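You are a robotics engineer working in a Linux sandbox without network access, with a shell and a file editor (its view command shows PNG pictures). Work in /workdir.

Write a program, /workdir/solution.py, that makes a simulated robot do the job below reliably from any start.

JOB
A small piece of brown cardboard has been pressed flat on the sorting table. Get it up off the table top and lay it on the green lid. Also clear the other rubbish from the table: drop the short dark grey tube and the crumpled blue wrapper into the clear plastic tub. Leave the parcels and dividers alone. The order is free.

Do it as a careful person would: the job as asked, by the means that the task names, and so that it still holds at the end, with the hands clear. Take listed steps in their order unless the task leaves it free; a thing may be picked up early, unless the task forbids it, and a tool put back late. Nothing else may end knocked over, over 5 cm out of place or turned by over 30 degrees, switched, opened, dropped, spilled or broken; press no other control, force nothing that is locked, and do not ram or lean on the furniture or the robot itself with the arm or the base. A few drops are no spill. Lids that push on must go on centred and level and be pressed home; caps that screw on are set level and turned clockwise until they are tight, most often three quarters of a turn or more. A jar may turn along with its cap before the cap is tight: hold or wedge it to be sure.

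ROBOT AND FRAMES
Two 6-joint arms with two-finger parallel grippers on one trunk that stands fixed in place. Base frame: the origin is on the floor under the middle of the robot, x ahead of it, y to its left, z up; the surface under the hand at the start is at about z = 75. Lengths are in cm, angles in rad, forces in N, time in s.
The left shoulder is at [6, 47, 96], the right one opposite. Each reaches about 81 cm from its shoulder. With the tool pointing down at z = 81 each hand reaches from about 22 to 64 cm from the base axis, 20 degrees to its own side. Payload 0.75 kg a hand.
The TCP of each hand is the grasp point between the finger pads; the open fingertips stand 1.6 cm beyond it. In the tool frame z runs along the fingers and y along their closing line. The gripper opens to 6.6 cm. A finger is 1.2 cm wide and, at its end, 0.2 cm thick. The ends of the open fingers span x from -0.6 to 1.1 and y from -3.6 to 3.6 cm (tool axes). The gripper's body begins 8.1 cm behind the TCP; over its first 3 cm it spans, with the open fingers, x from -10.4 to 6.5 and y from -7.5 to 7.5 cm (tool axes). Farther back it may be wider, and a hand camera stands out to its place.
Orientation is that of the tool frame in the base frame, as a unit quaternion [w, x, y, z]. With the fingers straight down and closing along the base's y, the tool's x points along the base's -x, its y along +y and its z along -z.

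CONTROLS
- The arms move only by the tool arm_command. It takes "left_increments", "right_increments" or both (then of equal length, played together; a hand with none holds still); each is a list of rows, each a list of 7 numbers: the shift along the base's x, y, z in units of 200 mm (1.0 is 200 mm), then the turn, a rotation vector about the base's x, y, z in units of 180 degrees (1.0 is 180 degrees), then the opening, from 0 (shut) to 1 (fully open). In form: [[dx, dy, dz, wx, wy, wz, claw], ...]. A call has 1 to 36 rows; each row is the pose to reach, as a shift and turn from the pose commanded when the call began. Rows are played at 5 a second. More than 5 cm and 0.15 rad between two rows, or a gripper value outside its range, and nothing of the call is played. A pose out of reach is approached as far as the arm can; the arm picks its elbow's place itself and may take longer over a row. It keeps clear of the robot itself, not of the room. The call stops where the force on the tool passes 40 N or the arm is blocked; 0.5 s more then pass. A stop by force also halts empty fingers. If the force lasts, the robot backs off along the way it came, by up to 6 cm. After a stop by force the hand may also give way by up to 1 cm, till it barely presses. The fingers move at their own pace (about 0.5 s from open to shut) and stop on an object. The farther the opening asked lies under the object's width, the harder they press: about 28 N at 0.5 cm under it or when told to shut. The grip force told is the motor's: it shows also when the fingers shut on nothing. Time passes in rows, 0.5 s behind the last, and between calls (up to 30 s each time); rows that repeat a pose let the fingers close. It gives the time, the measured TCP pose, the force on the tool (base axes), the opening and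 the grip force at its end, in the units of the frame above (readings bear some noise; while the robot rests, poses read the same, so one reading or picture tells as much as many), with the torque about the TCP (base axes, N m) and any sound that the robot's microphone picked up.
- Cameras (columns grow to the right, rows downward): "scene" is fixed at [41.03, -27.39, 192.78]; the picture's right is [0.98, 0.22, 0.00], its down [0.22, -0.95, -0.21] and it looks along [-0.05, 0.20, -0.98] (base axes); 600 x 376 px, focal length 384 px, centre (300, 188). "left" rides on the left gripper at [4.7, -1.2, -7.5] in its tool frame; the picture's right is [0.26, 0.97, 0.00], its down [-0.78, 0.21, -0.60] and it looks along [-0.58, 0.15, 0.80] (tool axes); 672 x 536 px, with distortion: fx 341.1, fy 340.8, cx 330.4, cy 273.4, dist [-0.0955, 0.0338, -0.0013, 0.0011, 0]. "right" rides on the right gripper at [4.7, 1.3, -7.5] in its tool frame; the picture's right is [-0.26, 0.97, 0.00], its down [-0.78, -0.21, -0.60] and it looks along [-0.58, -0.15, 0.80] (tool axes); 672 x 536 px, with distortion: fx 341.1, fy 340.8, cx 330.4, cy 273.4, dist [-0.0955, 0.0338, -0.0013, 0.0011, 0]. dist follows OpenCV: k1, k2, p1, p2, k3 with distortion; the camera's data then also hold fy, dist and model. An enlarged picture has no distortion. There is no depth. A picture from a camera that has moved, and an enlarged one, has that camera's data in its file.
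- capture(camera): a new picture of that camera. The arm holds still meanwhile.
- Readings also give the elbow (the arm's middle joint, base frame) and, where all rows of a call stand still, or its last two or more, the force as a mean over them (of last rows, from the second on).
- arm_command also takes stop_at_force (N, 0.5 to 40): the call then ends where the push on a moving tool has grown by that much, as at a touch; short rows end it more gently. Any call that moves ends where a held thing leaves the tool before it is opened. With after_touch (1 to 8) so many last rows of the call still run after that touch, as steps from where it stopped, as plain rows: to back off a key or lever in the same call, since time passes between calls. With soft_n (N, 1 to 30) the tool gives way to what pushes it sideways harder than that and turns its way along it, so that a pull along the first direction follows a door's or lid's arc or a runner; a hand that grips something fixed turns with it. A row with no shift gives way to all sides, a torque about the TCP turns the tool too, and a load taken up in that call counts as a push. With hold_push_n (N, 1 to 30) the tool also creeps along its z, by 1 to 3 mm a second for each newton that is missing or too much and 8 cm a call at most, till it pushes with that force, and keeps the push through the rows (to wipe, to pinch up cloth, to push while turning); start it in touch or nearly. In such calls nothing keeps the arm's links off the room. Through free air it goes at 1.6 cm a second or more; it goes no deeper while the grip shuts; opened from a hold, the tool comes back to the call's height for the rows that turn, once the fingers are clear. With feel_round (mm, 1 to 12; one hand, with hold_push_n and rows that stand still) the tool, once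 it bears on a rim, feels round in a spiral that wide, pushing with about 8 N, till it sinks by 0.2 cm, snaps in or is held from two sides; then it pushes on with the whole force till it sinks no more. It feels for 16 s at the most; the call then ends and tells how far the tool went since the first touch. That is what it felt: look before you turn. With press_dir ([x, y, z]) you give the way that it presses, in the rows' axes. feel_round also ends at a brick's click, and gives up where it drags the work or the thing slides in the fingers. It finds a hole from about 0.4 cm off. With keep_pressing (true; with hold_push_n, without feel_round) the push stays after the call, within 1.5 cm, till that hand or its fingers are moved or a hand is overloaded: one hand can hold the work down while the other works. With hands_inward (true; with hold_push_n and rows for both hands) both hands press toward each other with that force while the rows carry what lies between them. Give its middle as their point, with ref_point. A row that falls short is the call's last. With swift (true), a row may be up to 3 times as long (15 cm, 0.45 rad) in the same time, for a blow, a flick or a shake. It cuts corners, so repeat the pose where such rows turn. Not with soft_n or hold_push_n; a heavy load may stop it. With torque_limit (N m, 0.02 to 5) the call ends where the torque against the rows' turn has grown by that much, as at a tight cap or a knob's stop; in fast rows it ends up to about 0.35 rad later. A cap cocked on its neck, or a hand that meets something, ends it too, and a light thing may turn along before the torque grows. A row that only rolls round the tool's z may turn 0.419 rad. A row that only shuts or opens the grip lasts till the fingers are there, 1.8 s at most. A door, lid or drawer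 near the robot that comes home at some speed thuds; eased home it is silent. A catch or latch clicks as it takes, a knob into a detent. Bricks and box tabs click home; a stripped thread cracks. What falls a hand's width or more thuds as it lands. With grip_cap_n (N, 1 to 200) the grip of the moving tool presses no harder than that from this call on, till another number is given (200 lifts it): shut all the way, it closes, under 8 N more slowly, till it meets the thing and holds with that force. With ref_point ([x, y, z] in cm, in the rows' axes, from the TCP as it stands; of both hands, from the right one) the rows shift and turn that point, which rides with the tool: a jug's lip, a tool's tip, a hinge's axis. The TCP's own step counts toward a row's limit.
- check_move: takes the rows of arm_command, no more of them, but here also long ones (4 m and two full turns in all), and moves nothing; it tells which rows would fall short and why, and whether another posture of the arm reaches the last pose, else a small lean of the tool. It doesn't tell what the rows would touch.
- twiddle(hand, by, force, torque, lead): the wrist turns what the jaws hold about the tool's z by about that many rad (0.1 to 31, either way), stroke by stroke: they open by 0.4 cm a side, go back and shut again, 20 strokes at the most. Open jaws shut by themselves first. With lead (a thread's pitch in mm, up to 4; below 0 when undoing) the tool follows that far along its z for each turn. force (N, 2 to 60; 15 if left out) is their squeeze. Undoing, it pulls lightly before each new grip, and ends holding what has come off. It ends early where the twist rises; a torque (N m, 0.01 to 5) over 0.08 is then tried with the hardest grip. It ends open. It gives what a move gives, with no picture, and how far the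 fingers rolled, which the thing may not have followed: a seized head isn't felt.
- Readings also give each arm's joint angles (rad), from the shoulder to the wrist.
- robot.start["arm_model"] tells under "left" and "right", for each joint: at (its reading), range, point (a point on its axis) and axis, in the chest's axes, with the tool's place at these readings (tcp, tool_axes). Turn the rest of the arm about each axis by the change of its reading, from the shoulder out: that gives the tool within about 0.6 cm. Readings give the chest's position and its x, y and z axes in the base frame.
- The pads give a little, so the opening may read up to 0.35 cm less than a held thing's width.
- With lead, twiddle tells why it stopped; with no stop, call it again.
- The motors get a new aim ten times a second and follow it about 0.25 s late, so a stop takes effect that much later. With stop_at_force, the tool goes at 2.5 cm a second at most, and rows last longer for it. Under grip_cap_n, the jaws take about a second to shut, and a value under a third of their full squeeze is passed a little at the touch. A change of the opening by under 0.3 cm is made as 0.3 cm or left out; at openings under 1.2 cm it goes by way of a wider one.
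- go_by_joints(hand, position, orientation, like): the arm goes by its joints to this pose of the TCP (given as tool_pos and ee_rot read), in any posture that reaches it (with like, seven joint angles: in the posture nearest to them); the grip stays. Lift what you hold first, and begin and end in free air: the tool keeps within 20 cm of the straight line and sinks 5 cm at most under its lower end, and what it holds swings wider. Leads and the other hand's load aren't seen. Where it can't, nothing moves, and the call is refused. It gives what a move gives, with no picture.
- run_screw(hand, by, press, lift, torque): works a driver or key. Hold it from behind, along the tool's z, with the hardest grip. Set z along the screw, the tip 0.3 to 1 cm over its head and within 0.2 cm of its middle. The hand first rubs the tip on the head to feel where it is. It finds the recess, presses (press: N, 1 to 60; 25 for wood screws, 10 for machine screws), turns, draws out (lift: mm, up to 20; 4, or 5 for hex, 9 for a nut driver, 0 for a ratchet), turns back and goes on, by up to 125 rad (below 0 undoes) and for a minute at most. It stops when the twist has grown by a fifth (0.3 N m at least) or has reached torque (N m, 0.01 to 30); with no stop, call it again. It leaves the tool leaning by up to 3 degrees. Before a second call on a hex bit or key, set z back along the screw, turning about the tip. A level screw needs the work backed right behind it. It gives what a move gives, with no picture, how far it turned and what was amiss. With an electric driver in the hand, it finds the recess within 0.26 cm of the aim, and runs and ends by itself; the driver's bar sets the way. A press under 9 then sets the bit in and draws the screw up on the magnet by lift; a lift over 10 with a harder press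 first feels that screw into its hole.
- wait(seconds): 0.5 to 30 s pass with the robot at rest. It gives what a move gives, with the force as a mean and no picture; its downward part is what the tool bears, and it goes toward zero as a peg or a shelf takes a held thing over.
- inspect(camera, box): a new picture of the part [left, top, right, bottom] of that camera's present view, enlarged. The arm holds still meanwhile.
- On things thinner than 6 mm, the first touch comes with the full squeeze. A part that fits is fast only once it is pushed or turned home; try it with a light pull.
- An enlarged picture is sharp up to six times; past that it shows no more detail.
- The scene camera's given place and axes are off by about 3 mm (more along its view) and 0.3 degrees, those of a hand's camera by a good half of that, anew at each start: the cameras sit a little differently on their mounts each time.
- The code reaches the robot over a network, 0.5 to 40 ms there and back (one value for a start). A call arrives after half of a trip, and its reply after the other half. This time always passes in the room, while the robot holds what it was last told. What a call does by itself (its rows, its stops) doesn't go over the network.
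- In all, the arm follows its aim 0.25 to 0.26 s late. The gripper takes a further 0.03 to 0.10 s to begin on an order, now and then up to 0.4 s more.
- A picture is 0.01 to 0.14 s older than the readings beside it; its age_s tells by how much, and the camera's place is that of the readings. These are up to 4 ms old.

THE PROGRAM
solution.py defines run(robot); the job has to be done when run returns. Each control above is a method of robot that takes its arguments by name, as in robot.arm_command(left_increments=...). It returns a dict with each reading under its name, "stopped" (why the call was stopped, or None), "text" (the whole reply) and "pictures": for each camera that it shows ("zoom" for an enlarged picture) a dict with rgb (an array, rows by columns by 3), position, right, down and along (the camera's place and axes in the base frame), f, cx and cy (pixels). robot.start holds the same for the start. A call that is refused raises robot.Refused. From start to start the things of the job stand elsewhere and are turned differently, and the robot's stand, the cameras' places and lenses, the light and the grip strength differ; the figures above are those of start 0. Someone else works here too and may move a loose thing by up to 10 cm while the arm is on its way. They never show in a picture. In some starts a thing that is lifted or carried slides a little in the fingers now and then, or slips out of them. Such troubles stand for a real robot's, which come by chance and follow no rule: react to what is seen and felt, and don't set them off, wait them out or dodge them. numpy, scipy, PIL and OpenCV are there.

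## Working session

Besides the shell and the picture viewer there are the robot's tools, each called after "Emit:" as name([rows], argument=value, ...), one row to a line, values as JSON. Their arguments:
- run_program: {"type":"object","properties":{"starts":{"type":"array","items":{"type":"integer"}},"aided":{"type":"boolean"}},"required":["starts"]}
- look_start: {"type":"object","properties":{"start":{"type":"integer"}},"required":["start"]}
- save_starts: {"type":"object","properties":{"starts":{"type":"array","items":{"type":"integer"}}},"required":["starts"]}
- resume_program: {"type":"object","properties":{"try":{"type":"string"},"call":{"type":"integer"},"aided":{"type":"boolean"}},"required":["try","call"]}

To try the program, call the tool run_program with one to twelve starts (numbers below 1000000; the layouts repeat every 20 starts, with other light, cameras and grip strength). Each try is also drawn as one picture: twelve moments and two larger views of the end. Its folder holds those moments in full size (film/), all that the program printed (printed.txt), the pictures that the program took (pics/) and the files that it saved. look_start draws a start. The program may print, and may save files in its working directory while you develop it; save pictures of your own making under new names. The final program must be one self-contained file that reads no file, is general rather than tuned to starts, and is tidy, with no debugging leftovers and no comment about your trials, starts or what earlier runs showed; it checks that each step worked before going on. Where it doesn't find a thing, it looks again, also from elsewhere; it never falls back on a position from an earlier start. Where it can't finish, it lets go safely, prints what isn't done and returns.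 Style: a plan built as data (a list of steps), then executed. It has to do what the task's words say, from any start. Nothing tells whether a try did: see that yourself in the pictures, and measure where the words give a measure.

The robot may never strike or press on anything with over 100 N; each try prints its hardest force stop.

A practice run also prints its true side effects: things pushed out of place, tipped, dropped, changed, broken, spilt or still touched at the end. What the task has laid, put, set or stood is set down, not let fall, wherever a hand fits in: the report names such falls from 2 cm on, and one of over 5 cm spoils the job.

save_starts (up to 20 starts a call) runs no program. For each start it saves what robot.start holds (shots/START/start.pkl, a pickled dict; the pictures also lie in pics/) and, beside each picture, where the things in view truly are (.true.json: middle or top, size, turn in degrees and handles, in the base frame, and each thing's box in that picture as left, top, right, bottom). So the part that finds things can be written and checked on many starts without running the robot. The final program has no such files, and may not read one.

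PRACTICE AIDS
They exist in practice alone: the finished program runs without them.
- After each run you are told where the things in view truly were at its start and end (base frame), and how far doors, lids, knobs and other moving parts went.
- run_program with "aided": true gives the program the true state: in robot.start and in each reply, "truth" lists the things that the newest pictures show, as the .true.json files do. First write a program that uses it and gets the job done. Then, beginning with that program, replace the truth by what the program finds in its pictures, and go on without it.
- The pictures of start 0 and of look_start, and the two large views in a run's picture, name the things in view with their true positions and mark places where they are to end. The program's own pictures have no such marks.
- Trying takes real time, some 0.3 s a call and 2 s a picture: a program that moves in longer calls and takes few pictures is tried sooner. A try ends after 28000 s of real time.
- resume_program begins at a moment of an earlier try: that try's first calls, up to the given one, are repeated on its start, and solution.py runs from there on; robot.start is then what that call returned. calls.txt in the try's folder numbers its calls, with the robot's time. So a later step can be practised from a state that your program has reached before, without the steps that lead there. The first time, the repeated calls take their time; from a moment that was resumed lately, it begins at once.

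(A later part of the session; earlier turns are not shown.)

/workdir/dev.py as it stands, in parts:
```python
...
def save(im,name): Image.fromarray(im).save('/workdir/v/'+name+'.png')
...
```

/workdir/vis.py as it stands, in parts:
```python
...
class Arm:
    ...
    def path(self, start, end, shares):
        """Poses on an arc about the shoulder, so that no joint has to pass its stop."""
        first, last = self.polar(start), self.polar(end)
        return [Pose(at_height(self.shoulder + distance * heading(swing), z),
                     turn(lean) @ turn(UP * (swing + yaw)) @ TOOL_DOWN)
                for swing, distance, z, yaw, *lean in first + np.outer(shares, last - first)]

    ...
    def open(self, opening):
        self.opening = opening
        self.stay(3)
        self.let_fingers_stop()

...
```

```bash
cd /workdir && sed -n 420,820p solution.py
```

```text
        return None

    # The two straight sides give the heading and the middle line.
    step = 0.04
    across, along = np.arange(-4.2, 4.2, step), np.linspace(-2.6, 2.6, 40)[:, None]
    fitting = np.abs(across - across[:, None] - width) < 0.45
    best, card = -np.inf, rough
    for yaw in rough.yaw + np.arange(-90, 90, 1.5) * DEG:
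        guess = rough._replace(yaw=yaw)
        blue, green, light = view.sample(guess.points(along, across, top))
        earthy = ramp(blue, 0.5, 0.35) * ramp(green, 0.25, 0.15) * ramp(light, -2.2, -1.7)
        tone = earthy * (blue - 0.5 * light)
        edge = np.tanh(np.gradient(cv2.GaussianBlur(tone, (0, 0), 2), step, axis=1)).mean(0)
        pairs = np.where(fitting, np.maximum(edge[:, None], 0.1) * np.maximum(-edge, 0.1), -1)
        if pairs.max() > best:
            sides = across[list(np.unravel_index(pairs.argmax(), pairs.shape))]
            best, card = pairs.max(), guess._replace(middle=guess.points(0.0, sides.mean(), top))

    # The torn ends give the point of balance along that line.
    along = np.arange(-5, 5.01, 0.1)
    blue, green, light = view.sample(card.points(along, np.linspace(-2.2, 2.2, 30)[:, None], top))
    face = brownness(blue, green, light - glare)
    shift = np.average(along, weights=(face > 0.5).sum(0) + 1e-6)
    return card._replace(middle=card.points(np.clip(shift, -0.6, 0.6), 0.0, top))


def slope_of(card, lid):
    """The plane over the table in which the cardboard lies if the lid's rim props it up."""
    corners = card.outline(TABLE)
    gaps = lid.outside(corners)
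    if card.floor != TABLE or gaps.min() > -0.3:
        return np.zeros(3)
    heights = (LID_TOP - TABLE) * (1 - gaps / max(gaps.max(), 3.0))
    return np.linalg.lstsq(corners * (1, 1, 0) + UP, heights, rcond=None)[0]


FINDERS = {"lid": find_lid, "tub": find_tub,
           "cardboard": find_cardboard, "tube": find_tube, "wrapper": find_wrapper}


# ------------------------------------------------------------------ moving

class Arm:
    """One arm, steered by its readings."""

    def __init__(self, robot, side):
        self.robot, self.side = robot, side
        model = robot.start["arm_model"][side]
        chain = np.array([*np.array(model["point"])[[1, 3, 5]], model["tcp"]])
        self.shoulder = chain[0] + robot.start["chest position"]
        self.links = np.linalg.norm(np.diff(chain, axis=0), axis=1)
        self.wood = wood_shades(robot.start["pictures"][side])
        self.reply = robot.start
        self.opening = FULL_OPENING
        self.tilt = np.zeros(3)   # how the hand truly leans from its readings
        self.sense = np.zeros(3)  # which way the swing, the shoulder and the elbow last turned

    def skew(self, place):
        """The turn from the hand as read to the true hand; it swings round with the arm."""
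        return turn(turn(UP * bearing(place - self.shoulder)) @ self.tilt)

    def add_skew(self, vector):
        self.tilt += turn(-UP * bearing(self.pose.place - self.shoulder)) @ vector

    def as_read(self, pose):
        return Pose(pose.place, self.skew(pose.place).T @ pose.axes)

    @property
    def pose(self):
        place = np.array(self.reply[self.side + "_tool_pos"], float)
        w, x, y, z = self.reply[self.side + "_ee_rot"]
        return Pose(place, self.skew(place) @ Rotation.from_quat([x, y, z, w]).as_matrix())

    @property
    def width(self):
        return self.reply[self.side + "_grip_width"]

    @property
    def upthrust(self):
        return self.reply[self.side + "_contact_force"][2]

    def view(self):
        picture = dict(self.robot.capture(camera=self.side)["pictures"][self.side])
        pose = self.pose
        skew = self.skew(pose.place)
        picture["position"] = pose.place + skew @ (picture["position"] - pose.place)
        for axis in ("right", "down", "along"):
            picture[axis] = skew @ picture[axis]
        fingers = (finger_points(self.width, side) for side in (1, -1))
        return View(picture, self.wood, [pose.to_base(f[f[:, 2] > -4]) for f in fingers])

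    def posture(self, pose):
        """The angles of the swing, the shoulder and the elbow at a pose."""
        upper, fore, hand = self.links
        wrist = pose.place - hand * pose.axes[:, 2] - self.shoulder
        elbow = np.arccos(np.clip((wrist @ wrist - upper ** 2 - fore ** 2) / (2 * upper * fore), -1, 1))
        slope = (np.arctan2(wrist[2], np.hypot(*wrist[:2]))
                 + np.arctan2(fore * np.sin(elbow), upper + fore * np.cos(elbow)))
        return np.array([bearing(wrist), slope, -elbow])

    def lead(self, pose):
        """The shift and turn by which the command has to be ahead of a pose, against friction and sag."""
        swing, slope, _ = self.posture(pose)
        reach = apart(pose.place, self.shoulder)
        hinge = heading(swing - np.pi / 2)
        turns = (self.sense * JOINT_LAG * (1, min(1, reach / 60), 1))[:, None] * [UP, hinge, hinge]
        elbow = self.shoulder + self.links[0] * turn(slope * hinge) @ heading(swing)
        levers = pose.place - [self.shoulder, self.shoulder, elbow]
        return np.append(np.cross(turns, levers).sum(0) + SAG * reach * UP, turns.sum(0))

    def polar(self, pose):
        """A pose as bearing, distance and height from the shoulder, yaw from that bearing, and lean."""
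        swing = bearing(pose.place - self.shoulder)
        lean = np.cross(-UP, pose.axes[:, 2])
        lean /= np.sinc(np.arccos(np.clip(-pose.axes[2, 2], -1, 1)) / np.pi)
        yaw = wrap(bearing(-turn(-lean) @ pose.axes[:, 0]) - swing)
        return np.array([swing, apart(pose.place, self.shoulder), pose.place[2], yaw, *lean])

    def path(self, start, end, shares):
        """Poses on an arc about the shoulder, so that no joint has to pass its stop."""
        first, last = self.polar(start), self.polar(end)
        return [Pose(at_height(self.shoulder + distance * heading(swing), z),
                     turn(lean) @ turn(UP * (swing + yaw)) @ TOOL_DOWN)
                for swing, distance, z, yaw, *lean in first + np.outer(shares, last - first)]

    def strain(self, pose):
        """How awkward a pose is for the joints; infinite where it is out of easy reach."""
        upper, fore, hand = self.links
        wrist = pose.place - hand * pose.axes[:, 2] - self.shoulder
        span = np.linalg.norm(wrist)
        swing, slope, elbow = self.posture(pose)
        forearm = np.cos(slope + elbow) * heading(swing) + np.sin(slope + elbow) * UP
        bend = np.arccos(np.clip(forearm @ pose.axes[:, 2], -1, 1))
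        if np.hypot(*wrist[:2]) < 16 or span > 0.95 * (upper + fore) or not 0.2 < bend < 2.05:
            return np.inf
        hinge = np.cross(forearm, pose.axes[:, 2]) / np.sin(bend)
        twist, roll = np.arccos(np.clip([hinge @ heading(swing + np.pi / 2), hinge @ pose.axes[:, 1]], -1, 1))
        if twist > 1.2 or max(roll, abs(self.polar(pose)[3])) > 2.75:
            return np.inf
        return 0.1 * roll + 0.2 * twist + 0.1 * max(0, span - 0.9 * (upper + fore))

    def play(self, twists, **options):
        claw = min(1.0, self.opening / FULL_OPENING)
        rows = [np.append(twist / np.repeat([20, np.pi], 3), claw).tolist() for twist in twists]
        self.reply = self.robot.arm_command(**{self.side + "_increments": rows}, **options)
        if self.reply["stopped"]:
            self.sense = np.zeros(3)
            raise Setback(self.reply["stopped"])

    def stay(self, rows, **options):
        self.play(np.zeros((rows, 6)), **options)

    def move(self, goal, pace=2.5):
        """Go to a pose at about `pace` cm a row, taking up the slack of each joint that turns round."""
        start = self.pose
        samples = self.path(start, goal, np.linspace(0, 1, 11))
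        twists = 10 * np.array([a.twist_to(b) for a, b in zip(samples, samples[1:])])
        count = int((np.linalg.norm(twists.reshape(-1, 2, 3), axis=2) / (pace, 0.085)).max()) + 2
        if count > 36:
            self.move(samples[5], pace)
            self.move(goal, pace)
            return
        time = np.linspace(0, 1, count)
        shares = time * time * (3 - 2 * time)
        poses = self.path(start, goal, shares)
        rates = np.gradient([self.posture(pose) for pose in poses], shares, axis=0)
        order = self.as_read(start).twisted(self.lead(start))
        twists = []
        for pose, rate in zip(poses, rates):
            limit = 0.5 if twists else 2.0
            self.sense += (np.abs(rate) > 0.001) * np.clip(np.sign(rate) - self.sense, -limit, limit)
            twists.append(order.twist_to(self.as_read(pose).twisted(self.lead(pose))))
        self.play(twists)

    def settle(self, goal, within, pace=2.5):
        for _ in range(6):
            self.move(goal, pace)
            miss = np.linalg.norm(goal.place - self.pose.place)
            if miss < within:
                return
        if miss > within + 1:
            raise Setback("the hand does not get to its place")

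    def feel_down(self, goal, beyond, step=0.25, leeway=0.08):
        """Sink toward `goal` till the hand rests lightly on something, or is `beyond` below it."""
        friction, overdrive = max(self.upthrust, 5.0), np.zeros(6)
        for _ in range(int((self.pose.place[2] - goal.place[2] + beyond + 2.5) / step)):
            before = self.pose.place
            if before[2] < goal.place[2] - beyond:
                return False
            aim = goal.backed(before[2] - goal.place[2] - step)
            aside = at_height(before - aim.place, 0)
            aim = aim.shifted(aside * leeway / max(leeway, np.linalg.norm(aside)))
            self.move(aim)
            sunk, rise = (before[2] - self.pose.place[2]) / step, self.upthrust - friction
            overdrive = (rise > 0) * (self.pose.twist_to(aim) + overdrive * (sunk < 0.4))
            if rise > (4 if sunk < 0.4 else 9) or (rise > 1 and overdrive[2] < -0.55):
                break
            if sunk > 0.8:
                friction += np.clip(rise, 0, 1.5)
        overdrive += self.lead(self.pose)
        self.sense = np.zeros(3)
        self.play(np.outer((0.5, 1), self.lead(self.pose) - overdrive))
        return True

    def drag(self, way):
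        """Draw the fingertips along a surface, pressing lightly on it."""
        start = self.pose
        for share in np.linspace(0, 1, int(np.linalg.norm(way) / 0.5) + 2):
            relief = np.clip((self.upthrust - 10) / 50, -0.25, 0.3)
            self.move(start.shifted(share * way).level_with(self.pose.place[2] + relief))

    def open(self, opening):
        self.opening = opening
        self.stay(3)
        self.let_fingers_stop()

    def shut(self, force):
        self.opening = 0.0
        self.stay(3, grip_cap_n=force)
        self.let_fingers_stop()

    def let_fingers_stop(self):
        for _ in range(5):
            before = self.width
            self.stay(1)
            if abs(before - self.width) < 0.05:
                return

    def lift_off(self, height):
        """Raise the hand by the shoulder alone, so that the fingertips drag nothing along."""
        lever = self.pose.place - self.shoulder
        pitch = height / np.hypot(*lever[:2]) * heading(bearing(lever) - np.pi / 2)
        self.move(self.pose.twisted(np.append(np.cross(pitch, lever), pitch)))

    def rise(self, z):
        goal = self.pose.level_with(z)
        if self.pose.place[2] < LID_TOP + 2.3:
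            self.lift_off(0.8)
        if self.pose.place[2] < z - 0.5:
            self.move(goal, 2.0)

    def park(self):
        """Go up and back to the shoulder, clear of the table and of the scene camera's view."""
        swing = REST_BEARING[self.side]
        rest = Pose(self.shoulder + 23 * heading(swing) + 10 * UP, turn(UP * swing) @ TOOL_DOWN)
        if apart(self.pose.place, rest.place) > 4:
            self.rise(TUB_RIM + 10)
            self.move(rest)


# ------------------------------------------------------- choosing the poses

class Grasp(namedtuple("Grasp", "yaw pitch roll shift opening width")):
    """A way to take a thing: the hand's angles and its shift along the thing, relative to it."""

    def pose(self, thing):
        """The pose with the thing between the fingers and their lowest tip on its floor."""
        axes = (turn(UP * (thing.yaw + self.yaw)) @ turn([self.roll, 0, 0])
                @ turn([0, self.pitch, 0]) @ TOOL_DOWN)
        middle = thing.points(self.shift, 0.0, thing.middle[2])
        lift = 0.6 * abs(axes[2, 0]) + (self.opening / 2 + 0.2) * abs(axes[2, 1])
        depth = (thing.floor + lift - middle[2]) / axes[2, 2]
        return Pose(middle + depth * axes[:, 2] - axes @ FINGERTIPS, axes)


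def grasp_options(name):
    """The ways to take a thing, each with a cost for how far it departs from the plain one."""
    length, width, _ = SIZE[name]

    def both_ways(*degrees):
        return [0.0] + [sign * angle * DEG for angle in degrees for sign in (1, -1)]

    if name == "cardboard":
        shifts = np.linspace(-2, 2, 5)
        ways = [*product([0.0], both_ways(10), [0.0], shifts, [FULL_OPENING], [width]),
                *product([0.0], [0.0], (-18 * DEG, 18 * DEG), shifts, [width + 1.2], [width])]
    elif name == "wrapper":
        ways = product([0.0], both_ways(15, 30, 45), both_ways(10, 20), [0.0], [FULL_OPENING], [width])
    else:
        ways = [*product(both_ways(20), both_ways(15, 30, 45), both_ways(12), (0.0, -1.3, 1.3),
                         [width + 2], [width]),
                *product([np.pi / 2], both_ways(15, 30, 45, 55), [0.0], [0.0], [FULL_OPENING], [length])]
    return [(Grasp(yaw + flip, pitch, roll, shift, opening, held),
             1.5 * abs(yaw) + abs(pitch) + 2 * abs(roll) + 0.3 * abs(shift))
            for yaw, pitch, roll, shift, opening, held in ways for flip in (0.0, np.pi)]


def room(points, obstacles):
    """The least room between points and obstacles, beyond the berth that each is given."""
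    berth = {"tub": np.interp(points[:, 2], (TABLE, TUB_RIM), (-1.8, 0.8)), "stand": 1.2}  # the tub tapers
    return min((other.clearance(points) - berth.get(other.name, 0.2)).min() for other in obstacles)


def meets_edges(grasp, card, lid):
    """A rolled hand meets both edges of the cardboard only if one of them is propped up on the lid."""
    tips = grasp.pose(card).to_base(FINGERTIPS + np.outer((-0.5, 0.5), (0, grasp.width, 0)))
    return grasp.roll == 0 or (card.floor == TABLE and lid.outside(tips[tips[:, 2].argmax()]) < 0)


def choose_grasp(arm, thing, options, obstacles):
    """The best grasp for this arm and its cost, which is infinite if the hand has no room."""
    best, least = None, np.inf
    for grasp, cost in sorted(options, key=lambda option: option[1]):
        if cost >= least:
            break
        pose = grasp.pose(thing)
        way = [pose.backed(height, SLANT) for height in (0, 3, 7, 12)] + [pose.shifted(6 * UP)]
        spare = room(np.vstack([p.to_base(gripper_points(grasp.opening)) for p in way]), obstacles)
        cost += max(arm.strain(p) for p in way) + max(0, 1.5 - spare)
        if spare > 0 and cost < least:
            best, least = grasp, cost
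    return best, least


def over_rim(pose, points):
    """The height at which these points of the tool frame clear the tub's rim."""
    return TUB_RIM + 2.5 - (points @ pose.axes[2]).min()


def choose_drop(arm, tub, load, hand):
    """An easy pose just over the rim, from which the load falls well inside the tub."""
    swing = bearing(tub.middle - arm.shoulder)
    best, least = None, np.inf
    for lean, yaw, nearer in product(range(0, 66, 8), range(-150, 151, 15), (0, 1, 2, 3.5)):
        axes = turn(lean * DEG * heading(swing - np.pi / 2)) @ turn(UP * (swing + yaw * DEG)) @ TOOL_DOWN
        pose = Pose(tub.middle - nearer * heading(swing) - axes @ load.mean(0), axes)
        pose = pose.level_with(over_rim(pose, hand))
        inside = -tub.outside(pose.to_base(load)).max() - 0.4
        cost = (0.6 * lean * DEG + 0.15 * nearer + 0.08 * (pose.place[2] - TUB_RIM)
                + 0.7 * max(0, 2.6 - inside))
        if inside > 0.3 and abs(axes[2, 1]) < np.sin(22 * DEG) and cost + arm.strain(pose) < least:
            best, least = pose, cost + arm.strain(pose)
    if best is None:
        raise Setback("the tub is out of reach")
    return best


def choose_lay(arm, lid, start, obstacles):
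    """A pose well inside the lid, level with `start`, that the hand can get to from there."""
    gripper = gripper_points(FULL_OPENING)
    options = []
    for along, across, yaw in product(range(-10, 11, 2), range(-6, 7, 2), range(-120, 121, 30)):
        pose = Pose(lid.points(along, across, start.place[2]), turn(UP * yaw * DEG) @ start.axes)
        options.append((0.04 * np.hypot(along, across) + 0.3 * abs(yaw) * DEG + arm.strain(pose), pose))
    needed = min(0.5, room(start.to_base(gripper), obstacles) - 0.3)
    for cost, pose in sorted(options, key=lambda option: option[0]):
        way = arm.path(start, pose, np.linspace(0.1, 1, 12)) + [pose.shifted(-2 * UP)]
        if cost < np.inf and all(room(p.to_base(gripper), obstacles) > needed for p in way):
            return pose
    raise Setback("there is no clear way to the lid")


def clear_way(thing, obstacles, edges):
    """The shortest free shift that leaves the thing with room all round for a hand."""
    berth = {"stand": 10.5, "tub": 14.0 if thing.name == "cardboard" else 7.0}
    for distance, angle in product(range(3, 25), range(0, 360, 15)):
        way = distance * heading(angle * DEG)
        track = thing.middle + np.outer(np.linspace(0, 1, 10), way)
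        gaps = [(other.outside(track), berth.get(other.name, 6.0)) for other in obstacles]
        free = all(gap[-1] > needed and gap.min() > min(gap[0], 4.0) - 0.1 for gap, needed in gaps)
        if free and inside_edges(edges, track[-1]) > 5.5:
            return way
    raise Setback("there is no clear place to slide it to")


def choose_slide(arms, thing, obstacles, edges):
    """An arm, a pose with its shut fingertips on top of the thing, and the way to draw them."""
    way = clear_way(thing, obstacles, edges)
    _, width, height = SIZE[thing.name]
    ahead = (0.25 if thing.name == "cardboard" else -0.15) * width * heading(bearing(way))
    spot = at_height(thing.middle + ahead, thing.floor + height)
    gripper, tall = gripper_points(0.0), [other for other in obstacles if other.name != "lid"]
    best, least = None, np.inf
    for lean, toward, yaw, arm in product((0, 12, 24, 36, 48), range(0, 360, 30), range(0, 360, 30), arms):
        axes = turn(lean * DEG * heading(toward * DEG)) @ turn(UP * yaw * DEG) @ TOOL_DOWN
        pose = Pose(spot - axes @ FINGERTIPS, axes)
        ends = (pose.backed(5, SLANT), pose, pose.shifted(way))
        cost = lean * DEG + 0.02 * abs(apart(spot, arm.shoulder) - 35)
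        if cost < least:
            spare = min(room(end.to_base(gripper), tall) for end in ends)
            cost += max(arm.strain(end) for end in ends) + max(0, 1.5 - spare)
            if spare > 0 and cost < least:
                best, least = (arm, pose, way), cost
    if best is None:
        raise Setback("no fingertip can get at it")
    return best


# --------------------------------------------------------------- the steps

class Job:
    """What is known about the table, and the steps that can be taken on it."""

    def __init__(self, robot):
        self.robot = robot
        self.arms = [Arm(robot, "left"), Arm(robot, "right")]
        self.wood = wood_shades(robot.start["pictures"]["scene"])
        self.scene = View(robot.start["pictures"]["scene"], self.wood)
        self.edges = find_table_edges(self.scene)
        self.things = {}
```

```bash
cd /workdir && sed -n 820,1170p solution.py
```

```text
        self.things = {}
        self.cleared = set()       # the things that are in their places
        self.brought = set()       # the things that were last seen in the hand, going over the tub
        self.arm = self.grasp = None
        self.source = None         # the pose in which the held thing was taken
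        self.load = None           # points on the held thing, in the tool frame
        self.offset = np.zeros(3)  # from where the scene camera sees a place to where the hand finds it

    def obstacles(self, *but):
        return [ROBOT_STAND] + [self.for_hand(name) for name in self.things if name not in but]

    def for_hand(self, name):
        return self.things[name].shifted(self.offset)

    def find(self, name, view, middle, reach):
        if name == "cardboard" and "tub" in self.things:
            view = view.without(self.things["tub"])  # wood seen through it looks like cardboard
        lid = self.things.get("lid")
        on_lid = name in GRIP_FORCE and reach < 15 and lid and lid.outside(middle) < 0
        return FINDERS[name](view, Area(middle, reach, self.edges, LID_TOP if on_lid else TABLE))

    def zoom(self, middle, reach):
        """An enlarged scene picture that shows `reach` all round a point."""
        size, distance = self.scene.size, np.linalg.norm(middle - self.scene.eye)
        half = size / 2 * np.clip(2 * reach * self.scene.picture["f"] / distance / size[1], 1 / 6, 0.9)
        centre = np.clip(self.scene.project(middle), half, size - half)
        box = [int(value) for value in (*(centre - half), *(centre + half))]
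        return View(self.robot.inspect(camera="scene", box=box)["pictures"]["zoom"], self.wood)

    def look_closely(self, name, middle, reach=4.0):
        return self.find(name, self.zoom(middle, reach + 3 + 0.7 * SIZE[name][0]), middle, reach)

    def look_into(self, tub, name):
        """Look at the tub's floor, where its rim may hide most of a thing."""
        walls = edges_round(tub.outline(TABLE, TUB_FLOOR))
        floor = Area(at_height(tub.middle, TABLE), 10.0, walls, TABLE, share=0.22)
        return FINDERS[name](self.zoom(floor.middle, 15.0), floor)

    def sightings(self, name, place):
        """Look for a thing in the whole scene, then part by part, then with each hand's camera."""
        if name in self.things:
            yield self.look_closely(name, self.things[name].middle)
        if name in self.brought:
            yield self.look_into(self.things[place], name)
        if name != place == "lid":
            yield self.look_closely(name, self.things[place].middle, 14.0)
        for x, y in product((32, 58), (-36, -12, 12, 34)):
            rough = self.look_closely(name, np.array([x, y, TABLE]), 19.0)
            yield rough and self.look_closely(name, rough.middle)
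        for arm in self.arms:
            for x, y in ((24, 30), (24, 6), (42, 18)):
                arm.move(Pose(np.array([x, y * np.sign(arm.shoulder[1]), 102.0]), TOOL_DOWN))
                view = arm.view()
                seen = self.find(name, view, arm.pose.place + (12, 0, 0), 24.0)
                yield seen if seen and view.shows_all_round(seen) else None
            arm.park()

    def locate(self, name, place):
        seen = next(filter(None, self.sightings(name, place)), None)
        self.things.pop(name, None)
        if seen:
            self.things[name] = seen
        elif name in self.brought:
            print(f"The {name} went down over the tub and is not on the table; the rim may hide it.")
        else:
            raise Setback(f"the {name} is nowhere to be seen")
        self.brought.discard(name)
        return seen

    def best_grasp(self, name, place):
        """The cost, the arm and the grasp with which the thing is best taken to its place."""
        thing, goal, options = self.things[name], self.things[place], grasp_options(name)
        obstacles = self.obstacles(name, "lid") if thing.floor == LID_TOP else self.obstacles(name)
        if name == "cardboard":
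            options = [option for option in options if meets_edges(option[0], thing, goal)]
        choices = []
        for arm in self.arms:
            stretch = apart(arm.shoulder, goal.middle)
            grasp, cost = choose_grasp(arm, thing, options, obstacles)
            if grasp and stretch < (70 if place == "lid" else 78):
                choices.append((cost + 0.1 * max(0, stretch - 62), arm, grasp))
        return min(choices, key=lambda choice: choice[0], default=(np.inf, None, None))

    def check_hold(self):
        grasp = self.grasp
        if not 0.55 * grasp.width < self.arm.width < min(grasp.width + 0.9, grasp.opening - 0.15):
            raise Setback(f"it is not between the fingers, which read {self.arm.width} cm")

    def sight(self, thing, reach):
        """The thing as the hand's camera shows it, with its heading kept on the same side."""
        view = self.arm.view()
        if thing.name == "cardboard":
            card, lid = self.things["cardboard"], self.things["lid"]
            view.slope = slope_of(thing, lid.shifted(thing.middle - card.middle))
        seen = FINDERS[thing.name](view, Area(thing.middle, reach, self.edges[:0], thing.floor))
        if seen is None or apart(seen.middle, thing.middle) > reach - 1:
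            raise Setback("it is not where it was seen")
        yaw = thing.yaw + wrap(seen.yaw - thing.yaw, np.pi)
        return seen._replace(middle=view.raised(seen.middle), yaw=yaw)

    def has_moved(self, place):
        """Look again at the lid or the tub, and note where it is if someone has moved it."""
        before = self.things[place]
        view = self.zoom(before.middle, 15.0 + 0.7 * SIZE[place][0])
        seen = self.find(place, view, before.middle, 12.0)
        if seen is None:
            return False
        if apart(seen.middle, before.middle) < 1.5 and abs(wrap(seen.yaw - before.yaw, np.pi)) < 0.3:
            return False
        if place == "tub" and tub_contrast(view, before, 0.5) > 0.7 * tub_contrast(view, seen, 0.5):
            return False
        self.things[place] = seen
        return True

    def survey(self, name, place):
        """With the arms out of the way, see where everything is."""
        for arm in self.arms:
            arm.park()
        self.scene = View(self.robot.capture(camera="scene")["pictures"]["scene"], self.wood)
        self.edges = find_table_edges(self.scene)
        self.offset = np.zeros(3)
        self.things = {}
        for other in FINDERS:
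            seen = other not in self.cleared and self.find(other, self.scene, WORK_MIDDLE, WORK_REACH)
            if seen:
                self.things[other] = seen
        goal, thing = self.locate(place, place), self.locate(name, place)
        if thing is None or goal.outside(thing.middle) < -ARRIVED[place]:
            self.cleared.add(name)

    def make_room(self, name, place):
        """Where the fingers cannot stand on both sides of a thing, slide it into the clear."""
        thing, others = self.things[name], self.obstacles(name)
        cost = self.best_grasp(name, place)[0]
        if name == "cardboard" and not slope_of(thing, self.things[place]).any():
            footholds = thing.points(0.0, np.array([-0.5, 0.5]) * FULL_OPENING, TABLE)
            if cost < 1.4 and inside_edges(self.edges, footholds).min() > 0.3:
                return
        elif cost < np.inf:
            return
        arm, press, way = choose_slide(self.arms, thing, others, self.edges)
        self.arm, arm.opening = arm, FULL_OPENING
        arm.move(press.backed(5, SLANT).level_with(TUB_RIM + 9))
        arm.settle(press.backed(5, SLANT), 0.6)
        press = press.shifted(self.sight(thing, 3.5).middle - thing.middle)
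        arm.shut(GRIP_FORCE["cardboard"])
        arm.settle(press.backed(2.0), 0.4)
        if not arm.feel_down(press, 1.0 + 0.2 * SIZE[name][2]):
            raise Setback("the fingertips do not meet it")
        arm.drag(way)
        self.survey(name, place)
        if apart(self.things[name].middle, thing.middle + way) > 2.5:
            raise Setback("it has not slid into the clear")

    def line_up(self, name, place):
        """Come down over the thing, looking at it from three heights to centre and level the hand."""
        thing = self.things[name]
        _, arm, grasp = self.best_grasp(name, place)
        if grasp is None:
            raise Setback("no hand has room to take it")
        self.arm, self.grasp = arm, grasp
        arm.opening = FULL_OPENING
        lowest = SIZE[name][2] + 1.5
        levels = np.linspace(lowest - 12 * grasp.pose(thing).axes[2, 2], lowest, 3)
        arm.move(grasp.pose(thing).backed(levels[0], SLANT).level_with(TUB_RIM + 9))
        places, middles = [], []
        for level in levels:
            arm.settle(grasp.pose(thing).backed(level, SLANT), 0.7)
            thing = self.sight(thing, 3.5 if middles else 6.5)
            places.append(arm.pose.place)
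            middles.append(thing.middle)
            if arm.opening != grasp.opening:
                arm.open(grasp.opening)

        # A hand that leans from its readings sees the thing drift in step with its height.
        heights = np.subtract(places, middles)[:, 2]
        course = np.polyfit(heights, places, 1)[0]
        drift, middle = np.polyfit(heights, middles, 1)
        skew = np.cross(course, drift) / (course @ (course - drift))
        if np.abs(middles - middle - np.outer(heights, drift)).max() > 0.3 or np.linalg.norm(skew) > 0.25:
            raise Setback("it shifted while the hand came down")
        arm.add_skew(skew)
        self.offset = np.clip(at_height(middle - self.things[name].middle, 0), -1.5, 1.5)
        self.things[name] = thing._replace(middle=middle - self.offset)

    def straddle(self, name, place):
        """Lower the open fingers on either side of the thing."""
        arm, grasp, thing = self.arm, self.grasp, self.for_hand(name)
        height = SIZE[name][2]
        for _ in range(3):
            arm.settle(grasp.pose(thing).backed(height + 1.0), 0.25, 1.0)
            thing = self.sight(thing, 2.5)
            goal = grasp.pose(thing)
            met = arm.feel_down(goal, 1.2) or thing.floor == LID_TOP
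            if not met or arm.pose.place[2] - goal.place[2] > 1.1:
                continue
            if name != "cardboard":
                break
            thing = self.sight(thing, 2.5)
            along, across, _ = arm.pose.to_tool(grasp.pose(thing).place)
            if abs(across) < 0.45 and abs(along) < 0.9:
                break
        else:
            raise Setback("the fingers do not come down beside it")
        self.things[name] = thing.shifted(-self.offset)

    def take(self, name, place):
        """Close gently on the thing and lift it just clear of the table and the lid."""
        arm, thing = self.arm, self.for_hand(name)
        pose = self.grasp.pose(thing)
        if name != "cardboard":
            arm.lift_off(0.3)
        arm.shut(GRIP_FORCE[name])
        for _ in range(3):
            if name != "wrapper" and arm.width > self.grasp.width + 0.4:
                arm.lift_off(0.15)
                arm.let_fingers_stop()
        self.check_hold()
        self.load = pose.to_tool(thing.body())
        self.source = Pose(arm.pose.place, pose.axes)
        arm.settle(self.source.shifted((LID_TOP + 1.5 - thing.floor) * UP), 0.5, 0.6)
        self.check_hold()

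    def carry_to_lid(self, name, place):
        """Carry the thing level and low to the middle of the lid."""
        arm = self.arm
        level = Pose(arm.pose.place, self.source.axes)
        self.has_moved(place)
        for _ in range(3):
            level = choose_lay(arm, self.for_hand(place), level, self.obstacles(name, place))
            arm.settle(level.shifted(0.3 * UP), 0.8, 1.5)
            self.check_hold()
            if not self.has_moved(place):
                return
        raise Setback("the lid does not stay in its place")

    def lay_down(self, name, place):
        """Lower the thing till it rests on the lid."""
        arm = self.arm
        if not arm.feel_down(arm.pose.level_with(LID_TOP + FINGERTIPS[2]), 1.3, leeway=1.0):
            raise Setback("the lid is not under the hand")

    def low_approach(self, name, tub, hand):
        """The pose nearest to the tub that the hand gets to without rising."""
        start = low = self.arm.pose
        for distance in range(2, 30, 2):
            ahead = start.shifted(distance * heading(bearing(tub.middle - start.place)))
            points = ahead.to_base(hand)
            if (room(points, [tub]) < 5 or room(points, self.obstacles(name)) < 0.3
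                    or self.arm.strain(ahead.shifted(12 * UP)) > 1):
                break
            low = ahead
        return low

    def carry_to_tub(self, name, place):
        """Carry the thing low toward the tub, then up and over its rim."""
        arm = self.arm
        hand = np.vstack([gripper_points(self.grasp.opening), self.load])
        self.has_moved(place)
        for _ in range(3):
            tub = self.for_hand(place)
            drop = choose_drop(arm, tub, self.load, hand)
            low = self.low_approach(name, tub, hand)
            arm.move(low, 2.0)
            z = max(over_rim(pose, hand) for pose in arm.path(low, drop, np.linspace(0, 1, 8))) + 1
            arm.rise(z)
            self.check_hold()
            if self.has_moved(place):
                continue
            self.brought.add(name)
            arm.move(drop.level_with(z), 2.0)
            arm.settle(drop, 0.7)
            self.check_hold()
            if not self.has_moved(place):
                return
        raise Setback("the tub does not stay in its place")

    def let_go(self, name, place):
        self.arm.open(self.grasp.opening)
        self.load = None

    def confirm(self, name, place):
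        self.survey(name, place)
        if name not in self.cleared:
            raise Setback(f"it has not ended up at the {place}")

    def recover(self, put_back):
        """Put back whatever is still held, open the hand and take it up out of the way."""
        arm = self.arm
        if arm is None:
            return
        arm.let_fingers_stop()
        if put_back and self.load is not None and arm.width > 0.55 * self.grasp.width:
            arm.move(self.source.level_with(max(arm.pose.place[2], self.source.place[2] + 2) + 1), 2.0)
            arm.settle(self.source.shifted(2 * UP), 0.7)
            arm.feel_down(self.source, 0.0)
        self.load = None
        if arm.opening == 0 and arm.width > 0.5:
            arm.open(min(FULL_OPENING, arm.width + 1.5))
        arm.park()


# ---------------------------------------------------------------- the plan

Step = namedtuple("Step", "action thing place")


def build_plan():
    pick = [Job.survey, Job.make_room, Job.line_up, Job.straddle, Job.take]
    into_tub = [*pick, Job.carry_to_tub, Job.let_go, Job.confirm]
    onto_lid = [*pick, Job.carry_to_lid, Job.lay_down, Job.let_go, Job.confirm]
    errands = [("tube", "tub", into_tub), ("wrapper", "tub", into_tub), ("cardboard", "lid", onto_lid)]
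    return [Step(action, thing, place) for thing, place, actions in errands for action in actions]


def execute(job, plan):
    """Take the steps in turn. After a setback that thing's steps begin anew. Returns what is not done."""
    setbacks = {step.thing: 0 for step in plan}
    undone = {}
    pending = list(plan)
    while pending:
        action, thing, place = pending.pop(0)
        others = [step for step in pending if step.thing != thing]
        try:
            action(job, thing, place)
            if thing in job.cleared:
                pending = others
        except (Setback, job.robot.Refused) as trouble:
            print(f"{thing}, {action.__name__}: {trouble}")
            for put_back in (True, True, False):
                try:
                    job.recover(put_back)
                    break
                except (Setback, job.robot.Refused) as hitch:
                    print(f"{thing}, recover: {hitch}")
            setbacks[thing] += 1
            if setbacks[thing] < ATTEMPTS:
                pending = [step for step in plan if step.thing == thing] + others
            else:
                pending, undone[thing] = others, place
    return undone


def run(robot):
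    undone = execute(Job(robot), build_plan())
    for thing, place in undone.items():
        print(f"Not done: the {thing} could not be brought to the {place}.")
    if not undone:
        print("Done: the tube and the wrapper are in the tub, and the cardboard lies on the lid.")
```

```bash
cd /workdir && for s in 203 206 207 208; do echo == $s; ls runs/025_start$s/pics | grep -E 'zoom.png|scene.png' | tr '\n' ' '; echo; done
```

```text
== 203
000_scene.png 005_scene.png 006_zoom.png 007_zoom.png 041_zoom.png 045_zoom.png 049_zoom.png 055_scene.png 056_zoom.png 057_zoom.png 058_scene.png 059_zoom.png 060_zoom.png 108_zoom.png 112_zoom.png 115_zoom.png 122_scene.png 123_zoom.png 124_zoom.png 125_scene.png 126_zoom.png 127_zoom.png 151_zoom.png 153_zoom.png 171_scene.png 172_zoom.png 173_zoom.png 
== 206
000_scene.png 004_scene.png 005_zoom.png 006_zoom.png 040_zoom.png 044_zoom.png 048_zoom.png 054_scene.png 055_zoom.png 056_zoom.png 057_scene.png 058_zoom.png 059_zoom.png 103_zoom.png 107_zoom.png 111_zoom.png 117_scene.png 118_zoom.png 119_zoom.png 120_scene.png 121_zoom.png 122_zoom.png 147_zoom.png 150_zoom.png 170_scene.png 171_zoom.png 172_zoom.png 
== 207
000_scene.png 004_scene.png 005_zoom.png 006_zoom.png 040_zoom.png 044_zoom.png 048_zoom.png 054_scene.png 055_zoom.png 056_zoom.png 057_scene.png 058_zoom.png 059_zoom.png 105_zoom.png 108_zoom.png 112_zoom.png 118_scene.png 119_zoom.png 120_zoom.png 121_scene.png 122_zoom.png 123_zoom.png 150_zoom.png 153_zoom.png 173_scene.png 174_zoom.png 175_zoom.png 
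== 208
000_scene.png 004_scene.png 005_zoom.png 006_zoom.png 039_zoom.png 043_zoom.png 046_zoom.png 053_scene.png 054_zoom.png 055_zoom.png 056_scene.png 057_zoom.png 058_zoom.png 105_zoom.png 108_zoom.png 112_zoom.png 118_scene.png 119_zoom.png 120_zoom.png 121_scene.png 122_zoom.png 123_zoom.png 152_zoom.png 155_zoom.png 175_scene.png 176_zoom.png 177_zoom.png 
```

```bash
cd /workdir && cat > chk.py <<'EOF'
import sys, glob, os, re
import numpy as np
from PIL import Image, ImageDraw
def sheet(prefix, starts, out):
    rows=[]
    for s in starts:
        d=f'runs/{prefix}_start{s}/pics'
        fs=sorted(glob.glob(d+'/*_scene.png')+glob.glob(d+'/*_zoom.png'))
        scenes=[i for i,f in enumerate(fs) if f.endswith('scene.png')]
        # confirm surveys are those followed by another survey after two zooms, and the last
        conf=[i for i in scenes[1:] if i+3<len(fs) and fs[i+3].endswith('scene.png') and int(os.path.basename(fs[i+3])[:3])==int(os.path.basename(fs[i])[:3])+3]
        picks=[fs[i+1] for i in conf][:3]+[fs[scenes[-1]+1]]
        ims=[]
        for f in picks:
            im=Image.open(f).convert('RGB').resize((480,300))
            ImageDraw.Draw(im).text((4,4),f'{s} {os.path.basename(f)}',fill=(255,0,0))
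            ims.append(np.asarray(im))
        while len(ims)<3: ims.append(np.zeros((300,480,3),np.uint8))
        rows.append(np.hstack(ims[:2]+ims[-1:]))
    Image.fromarray(np.vstack(rows)).save(out)
sheet(sys.argv[1],sys.argv[3:],sys.argv[2])
EOF
python3 chk.py 025 /tmp/chk1.png 203 206 207 208
```

```text
(no output)
```

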